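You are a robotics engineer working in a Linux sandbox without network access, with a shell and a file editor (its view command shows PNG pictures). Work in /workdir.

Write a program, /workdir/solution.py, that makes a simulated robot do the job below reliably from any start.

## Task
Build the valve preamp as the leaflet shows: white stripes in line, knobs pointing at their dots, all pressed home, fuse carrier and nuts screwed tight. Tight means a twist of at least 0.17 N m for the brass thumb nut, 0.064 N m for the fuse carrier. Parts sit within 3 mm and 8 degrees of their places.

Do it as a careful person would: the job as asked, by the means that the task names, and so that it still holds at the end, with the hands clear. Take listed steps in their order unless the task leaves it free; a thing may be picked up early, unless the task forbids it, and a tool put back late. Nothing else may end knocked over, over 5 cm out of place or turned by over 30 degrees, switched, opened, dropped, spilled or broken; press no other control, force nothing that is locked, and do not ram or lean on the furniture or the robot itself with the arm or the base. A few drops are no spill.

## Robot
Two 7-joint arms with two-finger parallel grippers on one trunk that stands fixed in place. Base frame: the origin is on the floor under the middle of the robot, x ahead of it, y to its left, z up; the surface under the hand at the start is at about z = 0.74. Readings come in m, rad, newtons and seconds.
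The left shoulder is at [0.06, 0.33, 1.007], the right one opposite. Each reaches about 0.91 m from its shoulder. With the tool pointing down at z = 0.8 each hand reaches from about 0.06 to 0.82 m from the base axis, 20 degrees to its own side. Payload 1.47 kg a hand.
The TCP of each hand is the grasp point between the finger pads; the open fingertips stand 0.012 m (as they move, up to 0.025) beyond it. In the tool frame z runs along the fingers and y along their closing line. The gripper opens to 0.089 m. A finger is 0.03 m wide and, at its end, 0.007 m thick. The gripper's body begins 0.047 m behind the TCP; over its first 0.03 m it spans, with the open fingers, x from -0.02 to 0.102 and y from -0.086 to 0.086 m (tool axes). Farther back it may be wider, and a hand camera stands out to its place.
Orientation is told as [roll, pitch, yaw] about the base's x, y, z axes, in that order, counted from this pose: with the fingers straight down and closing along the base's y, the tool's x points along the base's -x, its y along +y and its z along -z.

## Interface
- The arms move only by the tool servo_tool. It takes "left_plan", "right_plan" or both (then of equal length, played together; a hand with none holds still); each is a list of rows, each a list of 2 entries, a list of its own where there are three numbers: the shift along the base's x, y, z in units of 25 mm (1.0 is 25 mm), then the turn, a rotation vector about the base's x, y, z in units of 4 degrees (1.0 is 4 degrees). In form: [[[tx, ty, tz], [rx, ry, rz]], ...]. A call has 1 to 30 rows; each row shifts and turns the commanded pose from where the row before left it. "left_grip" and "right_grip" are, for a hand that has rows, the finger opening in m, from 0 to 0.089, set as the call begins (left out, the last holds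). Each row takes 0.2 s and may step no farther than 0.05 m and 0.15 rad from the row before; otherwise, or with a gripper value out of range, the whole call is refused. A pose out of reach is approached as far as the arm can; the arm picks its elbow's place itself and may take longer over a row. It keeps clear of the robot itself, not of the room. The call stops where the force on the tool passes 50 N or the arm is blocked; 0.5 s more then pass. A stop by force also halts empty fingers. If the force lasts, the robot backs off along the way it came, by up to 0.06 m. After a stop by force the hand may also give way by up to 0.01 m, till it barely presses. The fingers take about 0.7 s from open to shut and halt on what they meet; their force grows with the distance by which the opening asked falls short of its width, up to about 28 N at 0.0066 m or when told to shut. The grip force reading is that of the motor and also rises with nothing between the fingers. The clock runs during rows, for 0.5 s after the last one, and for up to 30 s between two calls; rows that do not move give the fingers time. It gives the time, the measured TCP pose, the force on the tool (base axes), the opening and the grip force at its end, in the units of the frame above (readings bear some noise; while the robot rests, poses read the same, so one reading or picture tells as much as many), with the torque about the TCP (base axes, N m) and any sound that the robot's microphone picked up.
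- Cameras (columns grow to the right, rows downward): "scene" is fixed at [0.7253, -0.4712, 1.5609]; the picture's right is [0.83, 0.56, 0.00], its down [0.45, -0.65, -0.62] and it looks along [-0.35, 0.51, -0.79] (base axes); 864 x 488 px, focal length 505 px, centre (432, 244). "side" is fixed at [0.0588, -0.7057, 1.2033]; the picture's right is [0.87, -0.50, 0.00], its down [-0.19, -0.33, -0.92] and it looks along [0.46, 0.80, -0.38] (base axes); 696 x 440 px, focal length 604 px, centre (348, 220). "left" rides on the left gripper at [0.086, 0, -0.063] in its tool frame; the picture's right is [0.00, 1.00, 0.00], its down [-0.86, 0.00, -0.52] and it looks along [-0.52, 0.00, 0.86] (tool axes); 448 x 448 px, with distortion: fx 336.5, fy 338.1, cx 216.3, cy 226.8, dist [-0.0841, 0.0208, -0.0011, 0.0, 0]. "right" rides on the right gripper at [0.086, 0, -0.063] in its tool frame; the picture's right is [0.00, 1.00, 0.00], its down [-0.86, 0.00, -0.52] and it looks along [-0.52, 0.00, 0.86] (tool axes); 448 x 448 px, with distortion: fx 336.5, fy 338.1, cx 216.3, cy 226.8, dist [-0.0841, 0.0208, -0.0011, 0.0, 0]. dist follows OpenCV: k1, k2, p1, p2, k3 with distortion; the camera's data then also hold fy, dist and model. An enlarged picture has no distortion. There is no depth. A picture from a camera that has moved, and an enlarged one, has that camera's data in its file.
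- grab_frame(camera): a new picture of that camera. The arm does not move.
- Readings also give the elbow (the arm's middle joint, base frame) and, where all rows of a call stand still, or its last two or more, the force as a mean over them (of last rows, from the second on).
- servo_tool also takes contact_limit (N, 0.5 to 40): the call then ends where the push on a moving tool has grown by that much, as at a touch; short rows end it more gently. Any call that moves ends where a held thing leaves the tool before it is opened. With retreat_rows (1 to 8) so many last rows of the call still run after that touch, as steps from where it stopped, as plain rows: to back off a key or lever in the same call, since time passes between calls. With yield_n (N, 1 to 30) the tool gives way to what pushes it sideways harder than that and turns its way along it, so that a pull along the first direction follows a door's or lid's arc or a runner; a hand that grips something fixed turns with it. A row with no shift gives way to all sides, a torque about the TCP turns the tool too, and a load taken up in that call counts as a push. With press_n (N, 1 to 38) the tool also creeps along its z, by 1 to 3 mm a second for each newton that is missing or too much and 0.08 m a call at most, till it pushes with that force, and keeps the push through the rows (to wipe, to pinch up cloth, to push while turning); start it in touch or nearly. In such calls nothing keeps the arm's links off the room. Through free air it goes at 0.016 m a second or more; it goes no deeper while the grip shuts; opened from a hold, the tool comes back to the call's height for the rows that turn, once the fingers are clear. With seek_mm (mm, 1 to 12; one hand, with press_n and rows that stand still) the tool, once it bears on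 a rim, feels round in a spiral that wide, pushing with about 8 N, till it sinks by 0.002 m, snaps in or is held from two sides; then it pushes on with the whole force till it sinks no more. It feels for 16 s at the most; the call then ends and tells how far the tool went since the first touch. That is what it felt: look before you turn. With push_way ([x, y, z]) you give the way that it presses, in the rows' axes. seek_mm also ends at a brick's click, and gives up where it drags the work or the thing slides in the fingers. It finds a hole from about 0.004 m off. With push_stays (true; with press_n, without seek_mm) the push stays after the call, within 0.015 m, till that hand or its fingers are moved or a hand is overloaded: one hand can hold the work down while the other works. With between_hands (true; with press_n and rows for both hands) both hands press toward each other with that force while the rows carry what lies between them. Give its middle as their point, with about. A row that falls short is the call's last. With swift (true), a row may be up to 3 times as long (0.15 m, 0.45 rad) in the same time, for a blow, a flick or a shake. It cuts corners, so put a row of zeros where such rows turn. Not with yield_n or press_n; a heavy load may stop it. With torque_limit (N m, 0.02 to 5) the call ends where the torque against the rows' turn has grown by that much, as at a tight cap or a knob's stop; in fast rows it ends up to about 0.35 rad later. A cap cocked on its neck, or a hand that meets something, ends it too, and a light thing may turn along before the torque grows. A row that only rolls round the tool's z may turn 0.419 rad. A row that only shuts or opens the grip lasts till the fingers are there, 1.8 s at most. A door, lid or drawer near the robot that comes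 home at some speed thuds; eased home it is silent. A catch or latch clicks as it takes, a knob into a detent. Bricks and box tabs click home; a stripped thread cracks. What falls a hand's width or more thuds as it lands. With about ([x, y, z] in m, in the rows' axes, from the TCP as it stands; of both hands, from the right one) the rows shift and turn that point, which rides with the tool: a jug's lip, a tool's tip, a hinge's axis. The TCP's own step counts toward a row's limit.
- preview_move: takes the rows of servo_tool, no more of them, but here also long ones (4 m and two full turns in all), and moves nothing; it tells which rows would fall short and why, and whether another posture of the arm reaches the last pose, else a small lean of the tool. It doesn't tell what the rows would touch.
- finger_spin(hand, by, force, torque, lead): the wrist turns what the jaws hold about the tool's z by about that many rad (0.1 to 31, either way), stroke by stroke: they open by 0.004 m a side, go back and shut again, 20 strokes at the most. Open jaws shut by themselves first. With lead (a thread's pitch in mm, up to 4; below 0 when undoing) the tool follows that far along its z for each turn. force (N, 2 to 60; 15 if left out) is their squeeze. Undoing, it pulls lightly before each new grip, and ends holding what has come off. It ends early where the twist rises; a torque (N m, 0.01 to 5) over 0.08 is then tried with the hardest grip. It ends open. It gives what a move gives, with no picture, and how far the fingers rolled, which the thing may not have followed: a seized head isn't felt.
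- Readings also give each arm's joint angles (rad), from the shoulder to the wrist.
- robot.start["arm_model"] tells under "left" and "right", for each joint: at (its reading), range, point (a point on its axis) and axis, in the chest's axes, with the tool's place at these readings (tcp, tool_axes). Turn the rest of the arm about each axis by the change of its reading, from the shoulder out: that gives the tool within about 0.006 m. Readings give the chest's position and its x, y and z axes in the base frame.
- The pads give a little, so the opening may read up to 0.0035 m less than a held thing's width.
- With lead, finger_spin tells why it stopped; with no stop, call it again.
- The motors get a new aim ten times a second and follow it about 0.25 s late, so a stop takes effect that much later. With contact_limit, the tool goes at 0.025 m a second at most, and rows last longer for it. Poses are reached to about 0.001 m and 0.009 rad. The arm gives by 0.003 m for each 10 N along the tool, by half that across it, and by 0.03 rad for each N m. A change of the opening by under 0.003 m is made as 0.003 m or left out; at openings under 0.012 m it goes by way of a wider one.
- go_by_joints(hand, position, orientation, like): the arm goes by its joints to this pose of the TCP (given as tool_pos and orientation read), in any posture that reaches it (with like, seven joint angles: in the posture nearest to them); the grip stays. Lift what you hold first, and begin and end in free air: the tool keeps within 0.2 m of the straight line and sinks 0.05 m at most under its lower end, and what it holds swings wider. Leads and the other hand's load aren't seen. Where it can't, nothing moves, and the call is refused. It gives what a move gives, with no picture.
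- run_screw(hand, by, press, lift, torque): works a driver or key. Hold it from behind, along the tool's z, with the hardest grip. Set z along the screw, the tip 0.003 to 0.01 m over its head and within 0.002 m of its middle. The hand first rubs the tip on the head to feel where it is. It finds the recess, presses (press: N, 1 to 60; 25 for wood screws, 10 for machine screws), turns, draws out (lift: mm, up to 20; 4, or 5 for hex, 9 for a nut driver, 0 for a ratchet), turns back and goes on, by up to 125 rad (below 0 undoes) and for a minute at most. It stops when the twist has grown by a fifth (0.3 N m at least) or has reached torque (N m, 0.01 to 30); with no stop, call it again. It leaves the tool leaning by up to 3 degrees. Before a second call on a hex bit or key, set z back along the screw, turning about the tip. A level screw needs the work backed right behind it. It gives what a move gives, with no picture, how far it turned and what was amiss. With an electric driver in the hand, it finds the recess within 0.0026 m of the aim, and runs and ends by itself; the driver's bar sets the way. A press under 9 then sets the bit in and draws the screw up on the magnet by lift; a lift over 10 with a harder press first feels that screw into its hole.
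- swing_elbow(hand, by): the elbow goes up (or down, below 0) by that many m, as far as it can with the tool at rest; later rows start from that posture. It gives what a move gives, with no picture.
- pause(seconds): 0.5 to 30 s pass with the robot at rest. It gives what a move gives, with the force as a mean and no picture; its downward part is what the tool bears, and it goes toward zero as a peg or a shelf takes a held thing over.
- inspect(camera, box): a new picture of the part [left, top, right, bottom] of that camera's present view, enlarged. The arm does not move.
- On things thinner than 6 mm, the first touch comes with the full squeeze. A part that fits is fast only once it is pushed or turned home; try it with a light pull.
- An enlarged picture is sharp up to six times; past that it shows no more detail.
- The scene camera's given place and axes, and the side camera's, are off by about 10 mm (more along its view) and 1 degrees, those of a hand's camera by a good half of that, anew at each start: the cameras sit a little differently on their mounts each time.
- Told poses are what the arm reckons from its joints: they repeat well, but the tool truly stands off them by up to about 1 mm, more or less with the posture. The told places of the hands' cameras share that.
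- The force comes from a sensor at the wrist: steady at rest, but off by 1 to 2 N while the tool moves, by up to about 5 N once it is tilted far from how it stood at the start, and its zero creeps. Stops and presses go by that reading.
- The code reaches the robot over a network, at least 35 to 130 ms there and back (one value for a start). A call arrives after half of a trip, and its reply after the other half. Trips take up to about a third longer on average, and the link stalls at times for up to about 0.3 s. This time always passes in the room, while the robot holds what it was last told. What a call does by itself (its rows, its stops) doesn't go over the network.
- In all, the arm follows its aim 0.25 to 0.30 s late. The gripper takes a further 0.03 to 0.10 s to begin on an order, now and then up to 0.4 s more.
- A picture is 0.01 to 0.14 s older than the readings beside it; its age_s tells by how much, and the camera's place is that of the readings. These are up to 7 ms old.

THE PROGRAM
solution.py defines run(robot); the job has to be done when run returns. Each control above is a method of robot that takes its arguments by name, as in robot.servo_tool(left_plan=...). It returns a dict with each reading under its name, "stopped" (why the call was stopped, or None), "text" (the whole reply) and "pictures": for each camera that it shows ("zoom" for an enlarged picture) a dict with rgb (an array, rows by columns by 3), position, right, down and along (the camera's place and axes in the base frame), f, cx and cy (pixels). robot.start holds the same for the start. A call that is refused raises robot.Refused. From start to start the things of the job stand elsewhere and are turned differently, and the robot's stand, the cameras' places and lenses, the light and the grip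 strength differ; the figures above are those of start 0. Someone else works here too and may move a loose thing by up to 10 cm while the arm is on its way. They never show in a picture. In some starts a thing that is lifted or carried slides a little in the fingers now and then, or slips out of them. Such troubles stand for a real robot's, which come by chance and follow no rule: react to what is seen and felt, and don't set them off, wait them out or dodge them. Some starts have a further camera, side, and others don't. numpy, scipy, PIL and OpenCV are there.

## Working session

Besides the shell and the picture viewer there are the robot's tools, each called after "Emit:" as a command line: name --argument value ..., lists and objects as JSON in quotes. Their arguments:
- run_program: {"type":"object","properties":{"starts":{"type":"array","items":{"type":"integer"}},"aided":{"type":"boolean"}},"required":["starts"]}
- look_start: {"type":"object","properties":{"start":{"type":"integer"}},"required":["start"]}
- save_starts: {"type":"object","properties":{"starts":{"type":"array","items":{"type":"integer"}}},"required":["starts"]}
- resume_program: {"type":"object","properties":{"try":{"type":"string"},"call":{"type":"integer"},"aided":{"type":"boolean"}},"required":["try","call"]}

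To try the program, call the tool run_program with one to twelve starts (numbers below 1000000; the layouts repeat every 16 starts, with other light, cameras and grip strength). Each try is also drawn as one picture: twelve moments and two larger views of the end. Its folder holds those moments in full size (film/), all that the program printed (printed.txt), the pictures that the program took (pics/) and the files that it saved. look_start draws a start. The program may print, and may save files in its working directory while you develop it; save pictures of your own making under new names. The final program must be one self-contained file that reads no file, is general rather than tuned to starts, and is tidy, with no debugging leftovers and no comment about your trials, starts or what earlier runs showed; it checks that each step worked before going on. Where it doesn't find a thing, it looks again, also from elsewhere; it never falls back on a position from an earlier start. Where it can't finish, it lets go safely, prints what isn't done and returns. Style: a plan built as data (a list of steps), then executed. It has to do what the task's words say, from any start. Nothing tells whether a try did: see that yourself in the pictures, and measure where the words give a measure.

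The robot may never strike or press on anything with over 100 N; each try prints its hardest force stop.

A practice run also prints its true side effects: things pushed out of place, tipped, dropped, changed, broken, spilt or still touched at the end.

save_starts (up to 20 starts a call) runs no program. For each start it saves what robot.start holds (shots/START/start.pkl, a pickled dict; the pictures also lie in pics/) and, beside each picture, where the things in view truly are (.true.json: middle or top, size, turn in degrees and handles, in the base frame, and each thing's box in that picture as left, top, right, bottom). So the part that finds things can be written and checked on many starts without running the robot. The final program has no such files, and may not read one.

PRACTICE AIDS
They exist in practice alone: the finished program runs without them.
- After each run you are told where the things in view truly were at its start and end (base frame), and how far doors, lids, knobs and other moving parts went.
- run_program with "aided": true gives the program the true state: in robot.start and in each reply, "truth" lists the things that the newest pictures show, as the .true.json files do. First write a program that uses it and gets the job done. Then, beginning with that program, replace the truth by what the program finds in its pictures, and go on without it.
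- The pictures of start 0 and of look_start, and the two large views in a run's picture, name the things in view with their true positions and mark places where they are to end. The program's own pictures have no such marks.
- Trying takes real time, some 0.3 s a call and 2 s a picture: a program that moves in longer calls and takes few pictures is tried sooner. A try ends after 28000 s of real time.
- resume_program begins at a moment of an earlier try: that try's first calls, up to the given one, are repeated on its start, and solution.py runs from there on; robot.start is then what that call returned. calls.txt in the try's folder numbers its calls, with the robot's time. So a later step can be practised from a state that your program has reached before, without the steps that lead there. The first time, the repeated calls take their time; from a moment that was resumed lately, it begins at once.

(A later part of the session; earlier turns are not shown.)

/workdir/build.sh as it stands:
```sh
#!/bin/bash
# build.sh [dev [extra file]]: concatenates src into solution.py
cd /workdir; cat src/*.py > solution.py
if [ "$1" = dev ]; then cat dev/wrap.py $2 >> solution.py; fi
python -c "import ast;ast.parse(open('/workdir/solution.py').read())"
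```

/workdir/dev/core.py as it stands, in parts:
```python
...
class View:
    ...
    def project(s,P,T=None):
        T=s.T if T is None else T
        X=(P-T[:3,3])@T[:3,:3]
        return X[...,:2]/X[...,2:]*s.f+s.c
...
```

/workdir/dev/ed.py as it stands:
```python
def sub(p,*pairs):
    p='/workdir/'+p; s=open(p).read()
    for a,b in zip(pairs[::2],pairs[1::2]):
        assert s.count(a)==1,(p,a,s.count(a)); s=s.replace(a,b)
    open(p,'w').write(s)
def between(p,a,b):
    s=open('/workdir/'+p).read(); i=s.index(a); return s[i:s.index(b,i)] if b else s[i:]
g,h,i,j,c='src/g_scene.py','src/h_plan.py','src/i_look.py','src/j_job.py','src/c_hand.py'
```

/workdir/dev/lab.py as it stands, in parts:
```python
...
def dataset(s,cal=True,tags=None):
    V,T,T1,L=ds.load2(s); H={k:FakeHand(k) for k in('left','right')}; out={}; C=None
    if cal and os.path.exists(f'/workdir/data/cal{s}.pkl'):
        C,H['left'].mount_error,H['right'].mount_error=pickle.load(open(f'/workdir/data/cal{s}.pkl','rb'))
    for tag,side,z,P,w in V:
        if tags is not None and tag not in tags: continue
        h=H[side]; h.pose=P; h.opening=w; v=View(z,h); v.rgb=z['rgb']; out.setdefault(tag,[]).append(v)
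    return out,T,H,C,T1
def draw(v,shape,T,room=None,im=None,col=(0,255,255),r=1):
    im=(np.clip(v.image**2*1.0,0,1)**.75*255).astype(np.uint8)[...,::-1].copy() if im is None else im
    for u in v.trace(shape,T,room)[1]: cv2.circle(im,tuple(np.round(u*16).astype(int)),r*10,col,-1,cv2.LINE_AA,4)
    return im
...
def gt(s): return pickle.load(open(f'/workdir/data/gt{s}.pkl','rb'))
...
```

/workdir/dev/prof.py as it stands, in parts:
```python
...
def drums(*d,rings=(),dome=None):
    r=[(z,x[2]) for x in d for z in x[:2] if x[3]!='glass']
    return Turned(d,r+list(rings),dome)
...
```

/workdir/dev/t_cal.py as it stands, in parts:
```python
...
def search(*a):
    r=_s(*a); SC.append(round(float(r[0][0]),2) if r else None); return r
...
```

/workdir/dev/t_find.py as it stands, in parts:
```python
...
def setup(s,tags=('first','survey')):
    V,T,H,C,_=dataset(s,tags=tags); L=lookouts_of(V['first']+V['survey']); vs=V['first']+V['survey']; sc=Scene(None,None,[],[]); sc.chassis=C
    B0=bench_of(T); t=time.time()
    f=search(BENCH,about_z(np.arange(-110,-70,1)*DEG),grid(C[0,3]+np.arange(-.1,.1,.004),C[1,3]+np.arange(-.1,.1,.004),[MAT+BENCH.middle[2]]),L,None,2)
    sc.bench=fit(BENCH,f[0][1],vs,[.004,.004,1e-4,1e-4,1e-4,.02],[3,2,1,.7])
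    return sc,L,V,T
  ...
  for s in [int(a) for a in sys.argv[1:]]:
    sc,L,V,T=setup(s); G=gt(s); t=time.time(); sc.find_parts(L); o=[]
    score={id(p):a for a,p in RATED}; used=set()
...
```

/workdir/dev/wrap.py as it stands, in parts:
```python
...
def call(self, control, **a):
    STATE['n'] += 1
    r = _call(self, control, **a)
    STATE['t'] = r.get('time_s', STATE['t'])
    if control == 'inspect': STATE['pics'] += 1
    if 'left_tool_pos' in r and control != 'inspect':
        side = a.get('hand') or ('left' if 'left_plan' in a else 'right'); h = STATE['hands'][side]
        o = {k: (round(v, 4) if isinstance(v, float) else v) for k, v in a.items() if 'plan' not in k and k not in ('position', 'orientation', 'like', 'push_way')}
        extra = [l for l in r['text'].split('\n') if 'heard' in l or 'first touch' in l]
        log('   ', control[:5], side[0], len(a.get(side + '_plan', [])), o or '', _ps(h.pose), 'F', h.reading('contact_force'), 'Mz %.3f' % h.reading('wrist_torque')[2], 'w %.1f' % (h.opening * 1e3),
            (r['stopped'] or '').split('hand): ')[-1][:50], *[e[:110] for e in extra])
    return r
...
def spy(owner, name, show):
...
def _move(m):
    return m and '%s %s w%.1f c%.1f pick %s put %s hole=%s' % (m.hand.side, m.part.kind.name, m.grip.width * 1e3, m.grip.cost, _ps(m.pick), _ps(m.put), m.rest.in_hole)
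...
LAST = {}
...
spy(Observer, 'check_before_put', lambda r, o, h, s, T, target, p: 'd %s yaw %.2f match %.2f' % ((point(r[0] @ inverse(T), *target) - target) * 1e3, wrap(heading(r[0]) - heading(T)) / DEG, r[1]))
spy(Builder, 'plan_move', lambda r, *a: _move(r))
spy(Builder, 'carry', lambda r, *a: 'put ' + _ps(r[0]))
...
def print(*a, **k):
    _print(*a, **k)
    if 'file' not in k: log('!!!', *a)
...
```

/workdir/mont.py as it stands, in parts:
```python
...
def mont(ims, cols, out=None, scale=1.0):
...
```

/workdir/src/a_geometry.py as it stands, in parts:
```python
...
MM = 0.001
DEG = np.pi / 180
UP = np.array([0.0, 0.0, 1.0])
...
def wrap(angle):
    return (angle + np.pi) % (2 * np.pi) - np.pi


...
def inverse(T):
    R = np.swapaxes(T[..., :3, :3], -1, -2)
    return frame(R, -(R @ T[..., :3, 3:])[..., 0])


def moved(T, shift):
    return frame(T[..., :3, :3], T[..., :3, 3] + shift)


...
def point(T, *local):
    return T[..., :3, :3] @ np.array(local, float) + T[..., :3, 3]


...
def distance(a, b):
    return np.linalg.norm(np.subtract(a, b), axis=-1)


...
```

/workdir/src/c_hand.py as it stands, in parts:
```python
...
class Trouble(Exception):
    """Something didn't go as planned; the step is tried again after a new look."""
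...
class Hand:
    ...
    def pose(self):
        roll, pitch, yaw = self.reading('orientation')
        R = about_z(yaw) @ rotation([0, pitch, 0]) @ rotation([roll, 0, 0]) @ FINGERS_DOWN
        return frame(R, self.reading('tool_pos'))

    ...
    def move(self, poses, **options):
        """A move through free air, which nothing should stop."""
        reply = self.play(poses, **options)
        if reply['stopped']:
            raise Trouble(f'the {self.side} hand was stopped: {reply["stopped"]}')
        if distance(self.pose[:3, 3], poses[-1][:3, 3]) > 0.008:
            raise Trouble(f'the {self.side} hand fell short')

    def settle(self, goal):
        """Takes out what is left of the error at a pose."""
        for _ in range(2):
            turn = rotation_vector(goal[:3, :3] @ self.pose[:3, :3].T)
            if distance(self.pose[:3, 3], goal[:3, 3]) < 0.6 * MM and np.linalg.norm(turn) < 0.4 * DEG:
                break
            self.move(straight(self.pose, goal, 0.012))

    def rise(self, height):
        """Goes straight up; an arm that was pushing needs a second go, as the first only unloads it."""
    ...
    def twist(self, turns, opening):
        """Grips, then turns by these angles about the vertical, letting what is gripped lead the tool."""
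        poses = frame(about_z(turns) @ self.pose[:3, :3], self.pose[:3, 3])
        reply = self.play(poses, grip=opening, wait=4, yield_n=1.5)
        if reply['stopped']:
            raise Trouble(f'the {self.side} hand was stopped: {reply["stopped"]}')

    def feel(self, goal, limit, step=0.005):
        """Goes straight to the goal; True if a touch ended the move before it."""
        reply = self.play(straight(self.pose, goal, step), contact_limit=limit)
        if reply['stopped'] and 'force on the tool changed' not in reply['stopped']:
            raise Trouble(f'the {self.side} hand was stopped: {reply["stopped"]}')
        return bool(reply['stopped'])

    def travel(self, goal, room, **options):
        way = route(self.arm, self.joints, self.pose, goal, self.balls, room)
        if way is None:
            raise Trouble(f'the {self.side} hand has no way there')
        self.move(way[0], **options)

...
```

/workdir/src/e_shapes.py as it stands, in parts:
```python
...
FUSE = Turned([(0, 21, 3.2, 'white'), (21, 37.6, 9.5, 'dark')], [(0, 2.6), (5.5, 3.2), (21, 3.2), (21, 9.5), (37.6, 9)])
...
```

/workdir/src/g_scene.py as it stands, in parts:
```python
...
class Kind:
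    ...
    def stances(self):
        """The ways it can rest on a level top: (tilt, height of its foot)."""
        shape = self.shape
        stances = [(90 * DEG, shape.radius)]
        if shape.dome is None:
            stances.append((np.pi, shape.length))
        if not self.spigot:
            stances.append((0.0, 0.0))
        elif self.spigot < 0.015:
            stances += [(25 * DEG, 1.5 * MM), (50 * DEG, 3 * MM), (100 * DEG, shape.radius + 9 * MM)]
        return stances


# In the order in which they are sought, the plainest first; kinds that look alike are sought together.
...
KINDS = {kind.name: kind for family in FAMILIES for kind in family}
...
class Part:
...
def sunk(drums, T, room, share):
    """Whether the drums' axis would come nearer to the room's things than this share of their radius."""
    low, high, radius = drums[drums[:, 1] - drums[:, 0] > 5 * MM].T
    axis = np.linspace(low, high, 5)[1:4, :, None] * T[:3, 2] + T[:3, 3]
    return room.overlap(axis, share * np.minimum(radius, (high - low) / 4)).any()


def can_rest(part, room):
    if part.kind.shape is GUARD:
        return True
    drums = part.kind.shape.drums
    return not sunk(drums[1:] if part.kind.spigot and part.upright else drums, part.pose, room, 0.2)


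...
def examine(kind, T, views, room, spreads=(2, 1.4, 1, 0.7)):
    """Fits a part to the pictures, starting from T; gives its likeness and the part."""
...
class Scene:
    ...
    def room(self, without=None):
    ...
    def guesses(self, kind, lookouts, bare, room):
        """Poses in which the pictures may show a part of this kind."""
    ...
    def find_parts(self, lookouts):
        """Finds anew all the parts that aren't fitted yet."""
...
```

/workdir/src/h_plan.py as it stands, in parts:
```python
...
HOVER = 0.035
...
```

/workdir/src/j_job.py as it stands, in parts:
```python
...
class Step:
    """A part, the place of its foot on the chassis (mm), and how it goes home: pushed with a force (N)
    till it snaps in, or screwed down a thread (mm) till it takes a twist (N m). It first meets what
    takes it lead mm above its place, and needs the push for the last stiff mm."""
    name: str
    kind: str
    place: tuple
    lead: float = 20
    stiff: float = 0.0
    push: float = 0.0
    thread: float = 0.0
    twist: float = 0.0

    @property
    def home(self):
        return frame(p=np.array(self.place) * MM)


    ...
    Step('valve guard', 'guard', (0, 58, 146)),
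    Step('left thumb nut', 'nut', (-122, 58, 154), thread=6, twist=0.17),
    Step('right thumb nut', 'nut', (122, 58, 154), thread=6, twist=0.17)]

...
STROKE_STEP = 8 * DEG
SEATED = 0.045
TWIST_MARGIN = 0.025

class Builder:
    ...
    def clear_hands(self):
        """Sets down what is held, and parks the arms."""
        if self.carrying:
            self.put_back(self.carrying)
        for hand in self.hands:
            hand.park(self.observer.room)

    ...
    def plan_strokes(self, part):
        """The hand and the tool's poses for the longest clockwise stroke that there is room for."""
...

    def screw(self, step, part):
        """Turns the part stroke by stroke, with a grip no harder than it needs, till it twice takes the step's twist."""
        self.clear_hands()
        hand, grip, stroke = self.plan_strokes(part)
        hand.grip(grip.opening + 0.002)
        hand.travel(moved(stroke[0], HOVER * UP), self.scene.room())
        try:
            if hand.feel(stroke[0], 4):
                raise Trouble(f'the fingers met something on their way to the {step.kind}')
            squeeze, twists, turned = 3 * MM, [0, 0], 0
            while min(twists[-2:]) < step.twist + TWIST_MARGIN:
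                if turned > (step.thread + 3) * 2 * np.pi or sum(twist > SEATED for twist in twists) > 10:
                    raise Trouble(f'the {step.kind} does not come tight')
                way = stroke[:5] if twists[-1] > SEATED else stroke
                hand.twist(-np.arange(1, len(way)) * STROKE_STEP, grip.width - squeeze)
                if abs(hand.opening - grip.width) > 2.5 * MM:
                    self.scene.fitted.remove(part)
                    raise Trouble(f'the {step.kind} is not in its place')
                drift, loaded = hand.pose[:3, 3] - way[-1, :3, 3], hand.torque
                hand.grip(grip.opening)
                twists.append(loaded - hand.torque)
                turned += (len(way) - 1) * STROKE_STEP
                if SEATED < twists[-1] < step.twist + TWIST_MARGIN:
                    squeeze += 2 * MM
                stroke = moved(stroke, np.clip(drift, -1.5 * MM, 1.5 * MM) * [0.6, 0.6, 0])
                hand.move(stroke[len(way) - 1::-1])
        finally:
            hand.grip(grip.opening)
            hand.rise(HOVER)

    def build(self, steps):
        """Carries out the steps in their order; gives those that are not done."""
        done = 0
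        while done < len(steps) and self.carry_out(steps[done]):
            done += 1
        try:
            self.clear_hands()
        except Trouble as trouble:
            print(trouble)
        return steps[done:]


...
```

```bash
cd /workdir/dev; python - <<'P'
from ed import *
sub(j,between(j,"    def screw(self","    def build(self"),'''    def screw(self, step, part):
        """Takes the part from above and screws it tight."""
        self.clear_hands()
        hand, grip, stroke = self.plan_strokes(part)
        start = moved(stroke[0], SPIN_TRAVEL * step.free_round * UP)
        hand.grip(grip.opening + 0.002)
        hand.travel(moved(start, HOVER * UP), self.scene.room())
        try:
            if hand.feel(start, 4):
                raise Trouble(f'the fingers met something on their way to the {step.kind}')
            hand.settle(start)
            hand.grip(grip.width - 3 * MM)
            if abs(hand.opening - grip.width) > 2.5 * MM:
                self.scene.fitted.remove(part)
                raise Trouble(f'the {step.kind} is not in its place')
            if not (self.spin_tight(step, hand) if step.free_round else self.stroke_tight(step, hand, grip, stroke)):
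                raise Trouble(f'the {step.kind} does not come tight')
        finally:
            hand.grip(grip.opening)
            hand.rise(HOVER)

    def spin_tight(self, step, hand):
        """Spins the gripped part down its thread; True once it has taken the twist in two grips running."""
        height, taken = hand.pose[2, 3], 0
        for _ in range(7):
            reply = self.link.call('finger_spin', hand=hand.side, by=31, force=20, torque=1.4 * step.twist, lead=1)
            slip = re.search(r'at about ([\\d.]+) N m', reply['stopped'] or '')
            twisted = 'torque asked' in (reply['stopped'] or '') or slip and float(slip[1]) > step.twist + TWIST_MARGIN
            rolled = float(re.search(r'fingers rolled: (-?[\\d.]+)', reply['text'])[1])
            if twisted and taken and (slip or rolled < 0.6):
                return True
            taken = twisted
            hand.settle(moved(hand.pose, (height - hand.pose[2, 3]) * UP))
        return False

    def stroke_tight(self, step, hand, grip, stroke):
        """Turns the part stroke by stroke, with a grip no harder than it needs; True once it has twice taken the twist."""
        squeeze, twists, turned = 3 * MM, [0, 0], 0
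        while min(twists[-2:]) < step.twist + TWIST_MARGIN:
            if turned > (step.thread + 5) * 2 * np.pi or sum(twist > SEATED for twist in twists) > 12:
                return False
            way = stroke[:5] if twists[-1] > SEATED else stroke
            hand.twist(-np.arange(1, len(way)) * STROKE_STEP, grip.width - squeeze)
            drift, loaded = hand.pose[:3, 3] - way[-1, :3, 3], hand.torque
            hand.grip(grip.opening)
            twists.append(loaded - hand.torque)
            turned += (len(way) - 1) * STROKE_STEP
            if SEATED < twists[-1] < step.twist + TWIST_MARGIN:
                squeeze += 2 * MM
            stroke = moved(stroke, np.clip(drift, -1.5 * MM, 1.5 * MM) * [0.6, 0.6, 0])
            hand.move(stroke[len(way) - 1::-1])
        return True

''',
'''    takes it lead mm above its place, and needs the push for the last stiff mm."""''','''    takes it lead mm above its place, and needs the push for the last stiff mm. free_round tells
    that the hand has room to turn all round it."""''',
"    twist: float = 0.0\n","    twist: float = 0.0\n    free_round: bool = False\n",
"(-122, 58, 154), thread=6, twist=0.17)","(-122, 58, 154), thread=6, twist=0.17, free_round=True)",
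"(122, 58, 154), thread=6, twist=0.17)","(122, 58, 154), thread=6, twist=0.17, free_round=True)",
"SEATED = 0.045\n","SPIN_TRAVEL = 4 * MM\nSEATED = 0.045\n")
sub('dev/wrap.py',"if 'heard' in l or 'first touch' in l]","if 'heard' in l or 'first touch' in l or 'fingers rolled' in l or l.startswith('strokes')]",
"(r['stopped'] or '').split('hand): ')[-1][:50]","(r['stopped'] or '').split('hand): ')[-1][:70]",
"spy(Builder, 'plan_move'","spy(Observer, 'mark_error', lambda r, o, h, p: '%s %.0f (%s)' % (p.kind.name, r / DEG, LAST.get('mark')))\nspy(Planner, 'way_down', lambda r, *a: str(_move(r)))\nspy(Builder, 'plan_move'")
P
cd ..; cat > exp/sub1.py <<'E'
MOST_MOVES = 6
PLAN = [PLAN[9]] + PLAN[12:]
E
./build.sh dev exp/sub1.py; cd dev; export OMP_NUM_THREADS=1 OPENBLAS_NUM_THREADS=1; (python t_find.py 16 17 18 19 20 21 > /tmp/f1.txt &  python t_find.py 22 23 24 25 26 27 28 > /tmp/f2.txt; wait); cat /tmp/f1.txt /tmp/f2.txt
```

```text
   val 72/34 val 74/34 val 72/26 tra 75/20 cap 87/47 can 79/38 nut 87/17 cap 90/47 can 71/38 nut 89/17 car 69/35 kno 97/37 kno 97/56 kno 94/0 [('FALSE', 'guard', array([ 0.48, -0.24,  0.76]), '0.96')] 41s
   val 71/83 val 75/83 val 75/72 tra 72/75 cap 86/90 can 82/79 nut 90/89 cap 88/90 can 80/79 nut 93/89 car 66/69 kno 96/97 kno 97/97 kno 93/94 [('FALSE', 'guard', array([ 0.5 , -0.25,  0.76]), '0.96')] 34s
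   val 73/83 val 69/83 val 71/75 tra 64/72 cap 82/90 can 80/80 nut 83/93 cap 85/90 can 58/80 !2.6mm 2deg nut 47/93 MISS car12 kno 93/97 kno 95/97 kno 93/94 [('FALSE', 'guard', array([ 0.59, -0.26,  0.76]), '0.93'), ('FALSE', 'fuse carrier', array([0.63, 0.25, 0.82]), '0.47')] 25s
   val 63/83 val 71/83 val 73/72 tra 71/75 cap 87/90 can 68/82 nut 88/93 cap 87/90 can 78/82 nut 91/93 car 67/69 kno 97/97 kno 84/97 kno 94/94 [('FALSE', 'guard', array([ 0.66, -0.31,  0.76]), '0.94')] 34s
   val 75/83 val 72/83 val 74/75 tra 69/75 cap 83/90 can 78/82 nut 88/93 cap 84/90 can 82/82 nut 91/93 car 70/69 kno 98/97 kno 97/97 kno 95/94 [('FALSE', 'guard', array([ 0.5 , -0.39,  0.76]), '0.91')] 53s
   val 68/83 val 71/83 val 71/75 tra 69/75 cap 85/90 can 77/82 nut 87/93 cap 87/90 can 66/82 nut 90/93 car 65/70 kno 97/98 kno 95/97 kno 95/95 [('FALSE', 'guard', array([ 0.56, -0.48,  0.76]), '0.94')] 47s
   val 63/28 val 66/28 val 67/37 tra 63/28 cap 85/64 can 65/24 nut 87/38 cap 85/64 can 75/24 nut 89/38 car 79/46 kno 98/38 kno 96/68 kno 94/41 [('FALSE', 'guard', array([ 0.51, -0.28,  0.76]), '0.95')] 45s
   val 76/80 val 70/80 val 75/67 tra 72/63 cap 86/85 can 70/75 nut 81/89 cap 87/85 can 66/75 nut 71/89 car 74/79 kno 80/98 kno 93/96 kno 96/94 [('FALSE', 'guard', array([ 0.55, -0.24,  0.76]), '0.95')] 36s
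   val 58/82 !4.1mm 5deg val 69/82 val 67/75 tra 68/72 cap 86/87 can 57/75 nut 87/89 cap 86/87 can 58/75 nut 88/89 car 62/79 kno 95/98 kno 95/96 kno 93/96 [('FALSE', 'guard', array([ 0.5 , -0.4 ,  0.76]), '0.94')] 36s
   val 69/82 val 69/82 !2.1mm 2deg val 73/75 tra 82/72 cap 86/87 can 65/75 nut 90/89 cap 89/87 can 72/75 nut 91/89 car 72/79 kno 96/98 kno 97/96 kno 96/96 [('FALSE', 'guard', array([ 0.55, -0.37,  0.76]), '0.95')] 40s
   val 69/82 val 70/82 val 72/75 tra 74/82 cap 88/89 can 69/75 nut 90/90 cap 89/89 can 69/75 nut 92/90 car 81/79 kno 98/98 kno 98/97 kno 96/96 [('FALSE', 'guard', array([ 0.47, -0.42,  0.76]), '0.95')] 51s
   val 71/82 val 71/82 val 73/73 tra 71/82 cap 86/89 can 65/75 nut 85/92 cap 88/89 can 82/75 nut 88/92 car 66/81 kno 97/98 kno 96/98 kno 93/96 [('FALSE', 'guard', array([ 0.64, -0.4 ,  0.76]), '0.94')] 49s
   val 67/82 val 68/82 val 67/75 tra 70/82 cap 83/89 can 74/75 nut 87/92 cap 86/89 can 75/75 nut 90/92 car 66/81 kno 94/98 kno 95/98 kno 94/96 [('FALSE', 'guard', array([ 0.45, -0.38,  0.76]), '0.94')] 47s
```

```bash
cd /workdir/dev; export OMP_NUM_THREADS=1 OPENBLAS_NUM_THREADS=1; sed -i 's/    sc,L,V,T=setup(s); G=gt(s); t=time.time()/    RATED.clear(); sc,L,V,T=setup(s); G=gt(s); t=time.time()/' t_find.py; python - <<'E'
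from t_find import *
V,T,H,C,T1=dataset(18)
for a,b in zip(T,T1):
    if distance(a['centre'],b['centre'])>.003 or 'fuse' in a['name'] or 'nut' in a['name']: print(a['name'],a['centre'],b['centre'])
print({k:len(v) for k,v in V.items()})
sc,L,V,T=setup(18); sc.find_parts(L); G=gt(18); views=[v for l in L for v in l.views]
for p in sc.loose: print(p.kind.name,p.middle,p.pose[:3,2])
P=G[12]; print(P, examine(KINDS['fuse carrier'],P,views,sc.room())[0])
ims=[]
for v in views:
    u=v.project(point(P,0,0,.02))
    if 40<u[0]<v.image.shape[1]-40 and 40<u[1]<v.image.shape[0]-40:
        im=draw(v,FUSE,P); x,y=u.astype(int); ims.append(cv2.resize(cv2.copyMakeBorder(im,100,100,100,100,0)[y:y+200,x:x+200],None,fx=1.5,fy=1.5))
mont(ims,4,'/workdir/v/a.png',1)
E
```

```text
brass thumb nut [0.468, 0.459, 0.76] [0.468, 0.459, 0.76]
brass thumb nut [0.515, 0.388, 0.76] [0.515, 0.388, 0.76]
fuse carrier [0.409, -0.119, 0.754] [0.409, -0.119, 0.754]
{'first': 8, 'survey': 16, 'cal': 4, 5: 2, 6: 3, 9: 3, 12: 3, 13: 3, 14: 3, 15: 3}
guard [ 0.59 -0.26  0.77] [ 0. -0.  1.]
capacitor [ 0.61 -0.12  0.79] [ 0. -0.  1.]
capacitor [ 0.54 -0.12  0.79] [ 0.01 -0.    1.  ]
transformer [0.43 0.11 0.77] [ 0.96 -0.27 -0.01]
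red knob [ 0.51 -0.2   0.76] [ 0. -0.  1.]
blue knob [ 0.65 -0.17  0.76] [ 0. -0.  1.]
yellow knob [ 0.43 -0.22  0.76] [ 0. -0.  1.]
nut [0.47 0.46 0.76] [0. 0. 1.]
nut [0.52 0.39 0.76] [0. 0. 1.]
large valve [0.59 0.32 0.8 ] [-0.  0.  1.]
can [0.41 0.44 0.77] [-0.15 -0.99  0.01]
can [0.7  0.38 0.77] [-0.46  0.89  0.04]
small valve [0.53 0.32 0.79] [-0. -0.  1.]
small valve [0.67 0.32 0.79] [ 0. -0.  1.]
fuse carrier [0.63 0.27 0.82] [-0.12  0.99 -0.04]
[[ 0.33  0.34 -0.88  0.42]
 [ 0.   -0.93 -0.36 -0.11]
 [-0.94  0.12 -0.31  0.76]
 [ 0.    0.    0.    1.  ]] 0.6834131753495625
```

View /workdir/v/a.png

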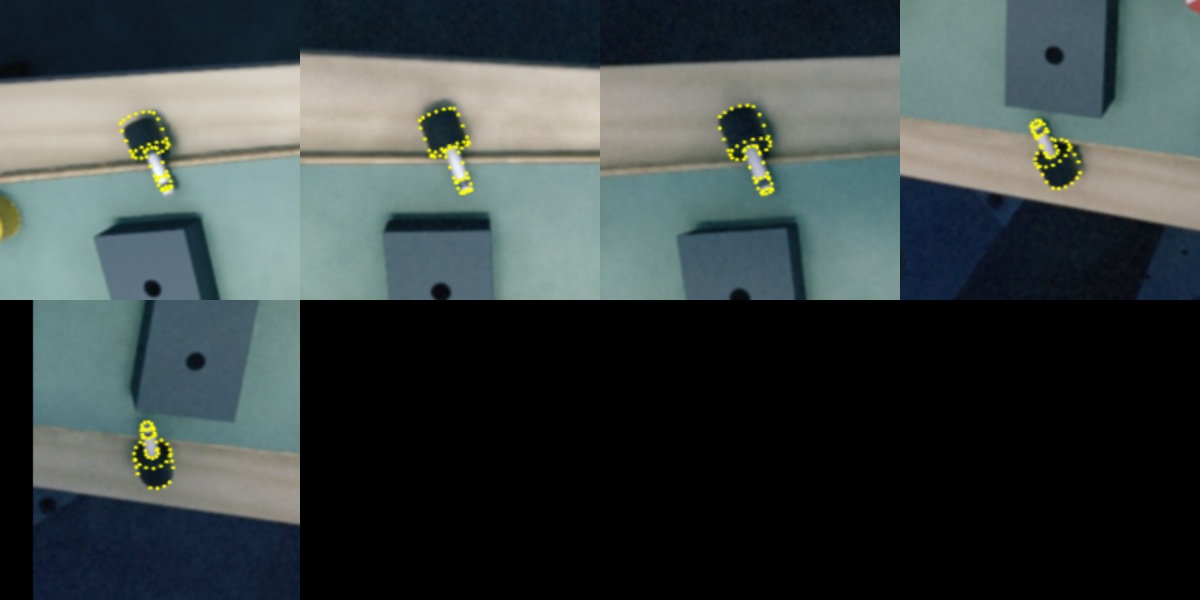

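```bash
cd /workdir/dev; export OMP_NUM_THREADS=1 OPENBLAS_NUM_THREADS=1; python - <<'P'
from ed import *
sub(g,'''(100 * DEG, shape.radius + 9 * MM)]
''','''(100 * DEG, shape.radius + 9 * MM)]
        else:
            stances.append((108 * DEG, shape.radius + 9 * MM))
''')
P
python - <<'E'
from t_find import *
sc,L,V,T=setup(18); G=gt(18); views=[v for l in L for v in l.views]; P=G[12]; k=KINDS['fuse carrier']; room=sc.room()
print(can_rest(Part(k,P),room), sunk(FUSE.drums[[FUSE.main]],P,room,.1), point(inverse(sc.bench),*point(P,*FUSE.middle)))
for g in sc.guesses(k,L,room,room):
    s,p=examine(k,g,views,room); print('%.2f'%s,p.middle,p.pose[:3,2],can_rest(p,room))
E
```

```text
True False [ 0.22 -0.18 -0.  ]
0.12 [ 0.47 -0.13  0.77] [ 0. -0.  1.] True
0.20 [ 0.53 -0.12  0.77] [0. 0. 1.] True
0.19 [ 0.61 -0.12  0.77] [-0.  0.  1.] True
0.69 [ 0.41 -0.12  0.75] [-0.87 -0.37 -0.34] True
0.61 [ 0.41 -0.12  0.75] [-0.93 -0.36 -0.08] False
0.29 [0.41 0.11 0.76] [ 0.44  0.82 -0.37] True
0.51 [0.53 0.32 0.78] [-0.78 -0.62  0.04] True
0.45 [0.68 0.33 0.78] [-0.97 -0.24 -0.04] True
0.41 [0.68 0.33 0.78] [-0.95 -0.15 -0.26] True
0.47 [0.63 0.27 0.82] [-0.12  0.99 -0.04] True
0.34 [0.63 0.27 0.82] [-0.4   0.88 -0.27] True
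```

```bash
cd /workdir; ./build.sh dev exp/sub1.py
```

```text
(no output)
```

Emit:
run_program --starts '[3,7,8,41,43,45,46,47]' --aided true

```text
start 3: the program ran to its end; ended at 1297 s after 521 calls; force stops 0; side effects: none; picture: runs/037_start3/film.png
truly, at the start (base frame, m): preamp chassis middle [0.643, 0.047, 0.834], turned -87.0 degrees; black valve guard middle [0.659, -0.312, 0.766], turned 3.0 degrees; small valve middle [0.571, 0.223, 0.767], turned 103.0 degrees; small valve middle [0.733, 0.272, 0.791], turned -87.0 degrees; large valve middle [0.663, 0.268, 0.799], turned -87.0 degrees; red input transformer middle [0.505, 0.196, 0.769], turned 54.0 degrees; blue capacitor middle [0.613, -0.174, 0.793], turned -87.0 degrees; screening can middle [0.623, 0.403, 0.771], turned -35.0 degrees; brass thumb nut middle [0.47, 0.295, 0.76], turned -65.0 degrees; blue capacitor middle [0.683, -0.171, 0.793], turned -87.0 degrees; screening can middle [0.529, 0.356, 0.771], turned -149.0 degrees; brass thumb nut middle [0.611, 0.338, 0.76], turned -4.0 degrees; fuse carrier middle [0.537, -0.14, 0.761], turned 70.0 degrees; red pointer knob middle [0.588, -0.223, 0.761], turned 176.0 degrees; blue pointer knob middle [0.73, -0.191, 0.761], turned 45.0 degrees; yellow pointer knob middle [0.513, -0.223, 0.761], turned -45.0 degrees
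truly, at the end (base frame, m): preamp chassis middle [0.643, 0.047, 0.834], turned -88.0 degrees; black valve guard middle [0.701, 0.05, 0.902], turned 92.0 degrees; small valve middle [0.57, 0.223, 0.767], turned 102.0 degrees; small valve middle [0.733, 0.272, 0.791], turned -87.0 degrees; large valve middle [0.663, 0.268, 0.799], turned -87.0 degrees; red input transformer middle [0.505, 0.196, 0.769], turned 54.0 degrees; blue capacitor middle [0.613, -0.174, 0.793], turned -87.0 degrees; screening can middle [0.623, 0.403, 0.771], turned -35.0 degrees; brass thumb nut middle [0.706, -0.072, 0.92], turned 122.0 degrees; blue capacitor middle [0.683, -0.171, 0.793], turned -87.0 degrees; screening can middle [0.529, 0.356, 0.771], turned -149.0 degrees; brass thumb nut middle [0.696, 0.172, 0.914], turned -105.0 degrees; fuse carrier middle [0.537, -0.14, 0.761], turned 70.0 degrees; red pointer knob middle [0.581, 0.145, 0.815], turned -88.0 degrees; blue pointer knob middle [0.73, -0.191, 0.761], turned 45.0 degrees; yellow pointer knob middle [0.513, -0.223, 0.761], turned -45.0 degrees
right thumb nut: the right hand has no way there
right thumb nut: the right hand has no way there
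right thumb nut: the right hand has no way there
right thumb nut: the right hand has no way there
right thumb nut: the right hand has no way there
right thumb nut: the right hand has no way there
Not done: right thumb nut

start 7: the program ran to its end; ended at 1000 s after 280 calls; force stops 0; side effects: none; picture: runs/037_start7/film.png
truly, at the start (base frame, m): preamp chassis middle [0.544, 0.119, 0.834], turned -90.0 degrees; black valve guard middle [0.547, -0.241, 0.766], turned 0.0 degrees; small valve middle [0.502, 0.339, 0.791], turned -90.0 degrees; small valve middle [0.635, 0.296, 0.786], turned -167.0 degrees; large valve middle [0.572, 0.34, 0.799], turned -90.0 degrees; red input transformer middle [0.402, 0.488, 0.769], turned 140.0 degrees; blue capacitor middle [0.506, -0.101, 0.793], turned -90.0 degrees; screening can middle [0.597, 0.468, 0.77], turned -98.0 degrees; brass thumb nut middle [0.455, 0.377, 0.76], turned 43.0 degrees; blue capacitor middle [0.576, -0.1, 0.793], turned -90.0 degrees; screening can middle [0.558, 0.414, 0.771], turned 123.0 degrees; brass thumb nut middle [0.497, 0.409, 0.76], turned -90.0 degrees; fuse carrier middle [0.436, -0.102, 0.774], turned -90.0 degrees; red pointer knob middle [0.498, -0.311, 0.752], turned -171.0 degrees; blue pointer knob middle [0.547, -0.149, 0.761], turned 141.0 degrees; yellow pointer knob middle [0.377, -0.181, 0.761], turned 174.0 degrees
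truly, at the end (base frame, m): preamp chassis middle [0.544, 0.119, 0.834], turned -90.0 degrees; black valve guard middle [0.603, 0.119, 0.902], turned 91.0 degrees; small valve middle [0.502, 0.339, 0.791], turned -90.0 degrees; small valve middle [0.635, 0.296, 0.786], turned -169.0 degrees; large valve middle [0.572, 0.34, 0.799], turned -90.0 degrees; red input transformer middle [0.402, 0.488, 0.769], turned 140.0 degrees; blue capacitor middle [0.506, -0.101, 0.793], turned -90.0 degrees; screening can middle [0.597, 0.469, 0.77], turned -98.0 degrees; brass thumb nut middle [0.603, -0.002, 0.914], turned 83.0 degrees; blue capacitor middle [0.576, -0.1, 0.793], turned -90.0 degrees; screening can middle [0.558, 0.414, 0.77], turned 123.0 degrees; brass thumb nut middle [0.601, 0.242, 0.914], turned -107.0 degrees; fuse carrier middle [0.436, -0.102, 0.774], turned -90.0 degrees; red pointer knob middle [0.485, 0.219, 0.815], turned -89.0 degrees; blue pointer knob middle [0.547, -0.149, 0.761], turned 141.0 degrees; yellow pointer knob middle [0.377, -0.181, 0.761], turned 174.0 degrees
The preamp is built.

start 8: the program ran to its end; ended at 888 s after 245 calls; force stops 0; side effects: none; picture: runs/037_start8/film.png
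truly, at the start (base frame, m): preamp chassis middle [0.518, -0.039, 0.834], turned -93.0 degrees; black valve guard middle [0.497, -0.398, 0.766], turned -3.0 degrees; small valve middle [0.492, 0.137, 0.767], turned -85.0 degrees; small valve middle [0.626, 0.218, 0.767], turned -83.0 degrees; large valve middle [0.561, 0.179, 0.799], turned -93.0 degrees; red input transformer middle [0.478, 0.254, 0.769], turned -92.0 degrees; blue capacitor middle [0.465, -0.256, 0.793], turned -93.0 degrees; screening can middle [0.703, 0.215, 0.771], turned -179.0 degrees; brass thumb nut middle [0.381, 0.291, 0.76], turned 39.0 degrees; blue capacitor middle [0.535, -0.26, 0.793], turned -93.0 degrees; screening can middle [0.469, 0.339, 0.77], turned -151.0 degrees; brass thumb nut middle [0.541, 0.235, 0.76], turned 107.0 degrees; fuse carrier middle [0.371, -0.215, 0.761], turned -81.0 degrees; red pointer knob middle [0.479, -0.321, 0.761], turned -86.0 degrees; blue pointer knob middle [0.549, -0.32, 0.761], turned 76.0 degrees; yellow pointer knob middle [0.414, -0.32, 0.761], turned -47.0 degrees
truly, at the end (base frame, m): preamp chassis middle [0.518, -0.039, 0.834], turned -93.0 degrees; black valve guard middle [0.576, -0.043, 0.902], turned 86.0 degrees; small valve middle [0.493, 0.137, 0.767], turned -86.0 degrees; small valve middle [0.627, 0.218, 0.767], turned -84.0 degrees; large valve middle [0.561, 0.179, 0.799], turned -93.0 degrees; red input transformer middle [0.478, 0.254, 0.769], turned -92.0 degrees; blue capacitor middle [0.465, -0.256, 0.793], turned -93.0 degrees; screening can middle [0.703, 0.215, 0.771], turned -179.0 degrees; brass thumb nut middle [0.568, -0.164, 0.914], turned 166.0 degrees; blue capacitor middle [0.535, -0.26, 0.793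], turned -93.0 degrees; screening can middle [0.469, 0.339, 0.77], turned -151.0 degrees; brass thumb nut middle [0.583, 0.079, 0.914], turned -53.0 degrees; fuse carrier middle [0.371, -0.215, 0.761], turned -81.0 degrees; red pointer knob middle [0.466, 0.064, 0.815], turned -93.0 degrees; blue pointer knob middle [0.549, -0.32, 0.761], turned 76.0 degrees; yellow pointer knob middle [0.414, -0.32, 0.761], turned -47.0 degrees
The preamp is built.

start 41: the program ran to its end; ended at 1533 s after 543 calls; force stops 0; side effects: none; picture: runs/037_start41/film.png
truly, at the start (base frame, m): preamp chassis middle [0.561, -0.012, 0.834], turned -91.0 degrees; black valve guard middle [0.552, -0.372, 0.766], turned -1.0 degrees; small valve middle [0.51, 0.164, 0.767], turned 103.0 degrees; small valve middle [0.696, 0.244, 0.767], turned 101.0 degrees; large valve middle [0.596, 0.207, 0.799], turned -91.0 degrees; red input transformer middle [0.77, 0.279, 0.769], turned -78.0 degrees; blue capacitor middle [0.515, -0.231, 0.793], turned -91.0 degrees; screening can middle [0.428, 0.072, 0.771], turned -37.0 degrees; brass thumb nut middle [0.458, 0.281, 0.76], turned -91.0 degrees; blue capacitor middle [0.585, -0.232, 0.793], turned -91.0 degrees; screening can middle [0.575, 0.269, 0.771], turned -108.0 degrees; brass thumb nut middle [0.515, 0.333, 0.76], turned -150.0 degrees; fuse carrier middle [0.391, -0.124, 0.762], turned 152.0 degrees; red pointer knob middle [0.536, -0.282, 0.761], turned 19.0 degrees; blue pointer knob middle [0.583, -0.302, 0.761], turned -109.0 degrees; yellow pointer knob middle [0.455, -0.298, 0.761], turned 51.0 degrees
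truly, at the end (base frame, m): preamp chassis middle [0.557, -0.007, 0.834], turned -91.0 degrees; black valve guard middle [0.615, -0.008, 0.902], turned -91.0 degrees; small valve middle [0.51, 0.164, 0.767], turned 102.0 degrees; small valve middle [0.696, 0.245, 0.767], turned 100.0 degrees; large valve middle [0.596, 0.207, 0.799], turned -91.0 degrees; red input transformer middle [0.77, 0.278, 0.769], turned -78.0 degrees; blue capacitor middle [0.515, -0.231, 0.793], turned -91.0 degrees; screening can middle [0.411, 0.084, 0.77], turned 143.0 degrees; brass thumb nut middle [0.617, 0.113, 0.914], turned -77.0 degrees; blue capacitor middle [0.585, -0.232, 0.793], turned -91.0 degrees; screening can middle [0.575, 0.269, 0.771], turned -108.0 degrees; brass thumb nut middle [0.612, -0.13, 0.914], turned -123.0 degrees; fuse carrier middle [0.391, -0.124, 0.762], turned 152.0 degrees; red pointer knob middle [0.501, 0.094, 0.815], turned -91.0 degrees; blue pointer knob middle [0.583, -0.302, 0.761], turned -109.0 degrees; yellow pointer knob middle [0.455, -0.298, 0.761], turned 51.0 degrees
knob GAIN: the red knob has moved
knob GAIN: its mark is 12 degrees off; fitting it anew
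knob GAIN: the chassis has moved
left thumb nut: the left hand was stopped: stopped in row 5 (left hand): the held thing left the tool; the commanded pose is now the measured one
The preamp is built.

start 43: the program ran to its end; ended at 1281 s after 422 calls; force stops 0; side effects: none; picture: runs/037_start43/film.png
truly, at the start (base frame, m): preamp chassis middle [0.618, -0.042, 0.834], turned -86.0 degrees; black valve guard middle [0.645, -0.401, 0.766], turned 4.0 degrees; small valve middle [0.562, 0.175, 0.791], turned -86.0 degrees; small valve middle [0.69, 0.14, 0.767], turned -104.0 degrees; large valve middle [0.632, 0.18, 0.799], turned -86.0 degrees; red input transformer middle [0.461, 0.039, 0.769], turned -22.0 degrees; blue capacitor middle [0.595, -0.264, 0.793], turned -86.0 degrees; screening can middle [0.478, 0.221, 0.771], turned -98.0 degrees; brass thumb nut middle [0.465, 0.269, 0.76], turned 158.0 degrees; blue capacitor middle [0.664, -0.259, 0.793], turned -86.0 degrees; screening can middle [0.555, 0.33, 0.771], turned -89.0 degrees; brass thumb nut middle [0.552, 0.244, 0.76], turned -86.0 degrees; fuse carrier middle [0.546, -0.227, 0.762], turned -90.0 degrees; red pointer knob middle [0.6, -0.334, 0.761], turned -74.0 degrees; blue pointer knob middle [0.67, -0.329, 0.761], turned -104.0 degrees; yellow pointer knob middle [0.519, -0.345, 0.761], turned 49.0 degrees
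truly, at the end (base frame, m): preamp chassis middle [0.618, -0.042, 0.834], turned -86.0 degrees; black valve guard middle [0.676, -0.037, 0.902], turned 94.0 degrees; small valve middle [0.562, 0.175, 0.791], turned -86.0 degrees; small valve middle [0.69, 0.14, 0.767], turned -104.0 degrees; large valve middle [0.632, 0.18, 0.799], turned -86.0 degrees; red input transformer middle [0.461, 0.039, 0.769], turned -22.0 degrees; blue capacitor middle [0.595, -0.264, 0.793], turned -86.0 degrees; screening can middle [0.478, 0.22, 0.77], turned -97.0 degrees; brass thumb nut middle [0.685, -0.159, 0.914], turned -173.0 degrees; blue capacitor middle [0.664, -0.259, 0.793], turned -86.0 degrees; screening can middle [0.555, 0.33, 0.771], turned -89.0 degrees; brass thumb nut middle [0.667, 0.084, 0.914], turned -12.0 degrees; fuse carrier middle [0.546, -0.227, 0.762], turned -90.0 degrees; red pointer knob middle [0.553, 0.054, 0.815], turned -85.0 degrees; blue pointer knob middle [0.67, -0.329, 0.761], turned -104.0 degrees; yellow pointer knob middle [0.519, -0.345, 0.761], turned 49.0 degrees
knob GAIN: the red knob has moved
right thumb nut: the chassis has moved
The preamp is built.

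start 45: the program ran to its end; ended at 1063 s after 330 calls; force stops 0; side effects: none; picture: runs/037_start45/film.png
truly, at the start (base frame, m): preamp chassis middle [0.522, 0.069, 0.834], turned -91.0 degrees; black valve guard middle [0.514, -0.291, 0.766], turned -1.0 degrees; small valve middle [0.487, 0.29, 0.791], turned -91.0 degrees; small valve middle [0.627, 0.287, 0.791], turned -91.0 degrees; large valve middle [0.557, 0.288, 0.799], turned -91.0 degrees; red input transformer middle [0.372, 0.109, 0.769], turned -171.0 degrees; blue capacitor middle [0.477, -0.15, 0.793], turned -91.0 degrees; screening can middle [0.692, 0.362, 0.771], turned 132.0 degrees; brass thumb nut middle [0.383, 0.385, 0.76], turned -127.0 degrees; blue capacitor middle [0.547, -0.152, 0.793], turned -91.0 degrees; screening can middle [0.601, 0.337, 0.771], turned -93.0 degrees; brass thumb nut middle [0.523, 0.336, 0.76], turned -42.0 degrees; fuse carrier middle [0.433, -0.193, 0.761], turned -118.0 degrees; red pointer knob middle [0.476, -0.22, 0.761], turned -79.0 degrees; blue pointer knob middle [0.587, -0.231, 0.761], turned -154.0 degrees; yellow pointer knob middle [0.364, -0.232, 0.761], turned -171.0 degrees
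truly, at the end (base frame, m): preamp chassis middle [0.522, 0.069, 0.834], turned -91.0 degrees; black valve guard middle [0.58, 0.068, 0.902], turned -91.0 degrees; small valve middle [0.487, 0.29, 0.791], turned -91.0 degrees; small valve middle [0.627, 0.287, 0.791], turned -91.0 degrees; large valve middle [0.557, 0.288, 0.799], turned -91.0 degrees; red input transformer middle [0.371, 0.109, 0.769], turned -171.0 degrees; blue capacitor middle [0.477, -0.15, 0.793], turned -91.0 degrees; screening can middle [0.692, 0.362, 0.771], turned 132.0 degrees; brass thumb nut middle [0.577, -0.054, 0.914], turned 1.0 degrees; blue capacitor middle [0.547, -0.152, 0.793], turned -91.0 degrees; screening can middle [0.601, 0.337, 0.771], turned -93.0 degrees; brass thumb nut middle [0.582, 0.19, 0.914], turned -4.0 degrees; fuse carrier middle [0.433, -0.194, 0.761], turned -118.0 degrees; red pointer knob middle [0.466, 0.17, 0.815], turned -92.0 degrees; blue pointer knob middle [0.587, -0.231, 0.761], turned -154.0 degrees; yellow pointer knob middle [0.364, -0.232, 0.761], turned -171.0 degrees
left thumb nut: the left hand was stopped: stopped in row 5 (left hand): the held thing left the tool; the commanded pose is now the measured one
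The preamp is built.

start 46: the program ran to its end; ended at 949 s after 250 calls; force stops 0; side effects: none; picture: runs/037_start46/film.png
truly, at the start (base frame, m): preamp chassis middle [0.593, 0.065, 0.834], turned -85.0 degrees; black valve guard middle [0.621, -0.294, 0.766], turned 5.0 degrees; small valve middle [0.481, 0.225, 0.767], turned -89.0 degrees; small valve middle [0.679, 0.245, 0.767], turned -74.0 degrees; large valve middle [0.605, 0.287, 0.799], turned -85.0 degrees; red input transformer middle [0.455, 0.415, 0.769], turned 170.0 degrees; blue capacitor middle [0.57, -0.157, 0.793], turned -85.0 degrees; screening can middle [0.756, 0.391, 0.771], turned -84.0 degrees; brass thumb nut middle [0.433, 0.351, 0.76], turned -117.0 degrees; blue capacitor middle [0.64, -0.152, 0.793], turned -85.0 degrees; screening can middle [0.702, 0.446, 0.771], turned -74.0 degrees; brass thumb nut middle [0.542, 0.337, 0.76], turned -68.0 degrees; fuse carrier middle [0.441, -0.153, 0.762], turned -128.0 degrees; red pointer knob middle [0.58, -0.21, 0.761], turned 143.0 degrees; blue pointer knob middle [0.685, -0.224, 0.761], turned -65.0 degrees; yellow pointer knob middle [0.447, -0.223, 0.761], turned 119.0 degrees
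truly, at the end (base frame, m): preamp chassis middle [0.592, 0.065, 0.834], turned -86.0 degrees; black valve guard middle [0.649, 0.07, 0.902], turned 94.0 degrees; small valve middle [0.481, 0.225, 0.767], turned -89.0 degrees; small valve middle [0.68, 0.245, 0.767], turned -75.0 degrees; large valve middle [0.605, 0.287, 0.799], turned -85.0 degrees; red input transformer middle [0.455, 0.415, 0.769], turned 170.0 degrees; blue capacitor middle [0.57, -0.157, 0.793], turned -85.0 degrees; screening can middle [0.756, 0.391, 0.771], turned -84.0 degrees; brass thumb nut middle [0.66, -0.052, 0.914], turned -28.0 degrees; blue capacitor middle [0.64, -0.152, 0.793], turned -85.0 degrees; screening can middle [0.702, 0.446, 0.771], turned -74.0 degrees; brass thumb nut middle [0.641, 0.191, 0.914], turned -165.0 degrees; fuse carrier middle [0.441, -0.153, 0.762], turned -128.0 degrees; red pointer knob middle [0.527, 0.16, 0.815], turned -87.0 degrees; blue pointer knob middle [0.685, -0.224, 0.761], turned -65.0 degrees; yellow pointer knob middle [0.447, -0.223, 0.761], turned 119.0 degrees
The preamp is built.

start 47: the program ran to its end; ended at 873 s after 240 calls; force stops 0; side effects: none; picture: runs/037_start47/film.png
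truly, at the start (base frame, m): preamp chassis middle [0.524, -0.075, 0.834], turned -89.0 degrees; black valve guard middle [0.527, -0.435, 0.766], turned 1.0 degrees; small valve middle [0.429, 0.199, 0.767], turned -58.0 degrees; small valve middle [0.622, 0.146, 0.791], turned -89.0 degrees; large valve middle [0.552, 0.146, 0.799], turned -89.0 degrees; red input transformer middle [0.497, 0.19, 0.769], turned 83.0 degrees; blue capacitor middle [0.486, -0.295, 0.793], turned -89.0 degrees; screening can middle [0.683, 0.274, 0.771], turned 84.0 degrees; brass thumb nut middle [0.361, 0.229, 0.76], turned 177.0 degrees; blue capacitor middle [0.556, -0.294, 0.793], turned -89.0 degrees; screening can middle [0.726, 0.175, 0.771], turned -138.0 degrees; brass thumb nut middle [0.491, 0.269, 0.76], turned -179.0 degrees; fuse carrier middle [0.375, -0.224, 0.761], turned 89.0 degrees; red pointer knob middle [0.455, -0.353, 0.761], turned -167.0 degrees; blue pointer knob middle [0.556, -0.364, 0.761], turned -107.0 degrees; yellow pointer knob middle [0.346, -0.343, 0.752], turned -88.0 degrees
truly, at the end (base frame, m): preamp chassis middle [0.524, -0.075, 0.834], turned -90.0 degrees; black valve guard middle [0.582, -0.075, 0.902], turned -90.0 degrees; small valve middle [0.429, 0.199, 0.767], turned -59.0 degrees; small valve middle [0.622, 0.146, 0.791], turned -89.0 degrees; large valve middle [0.552, 0.146, 0.799], turned -89.0 degrees; red input transformer middle [0.497, 0.19, 0.769], turned 83.0 degrees; blue capacitor middle [0.486, -0.295, 0.793], turned -89.0 degrees; screening can middle [0.683, 0.274, 0.771], turned 84.0 degrees; brass thumb nut middle [0.583, -0.196, 0.914], turned 85.0 degrees; blue capacitor middle [0.556, -0.294, 0.793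], turned -89.0 degrees; screening can middle [0.726, 0.175, 0.771], turned -138.0 degrees; brass thumb nut middle [0.581, 0.048, 0.914], turned -178.0 degrees; fuse carrier middle [0.375, -0.224, 0.761], turned 89.0 degrees; red pointer knob middle [0.465, 0.025, 0.815], turned -89.0 degrees; blue pointer knob middle [0.556, -0.364, 0.761], turned -107.0 degrees; yellow pointer knob middle [0.346, -0.343, 0.752], turned -88.0 degrees
The preamp is built.
```

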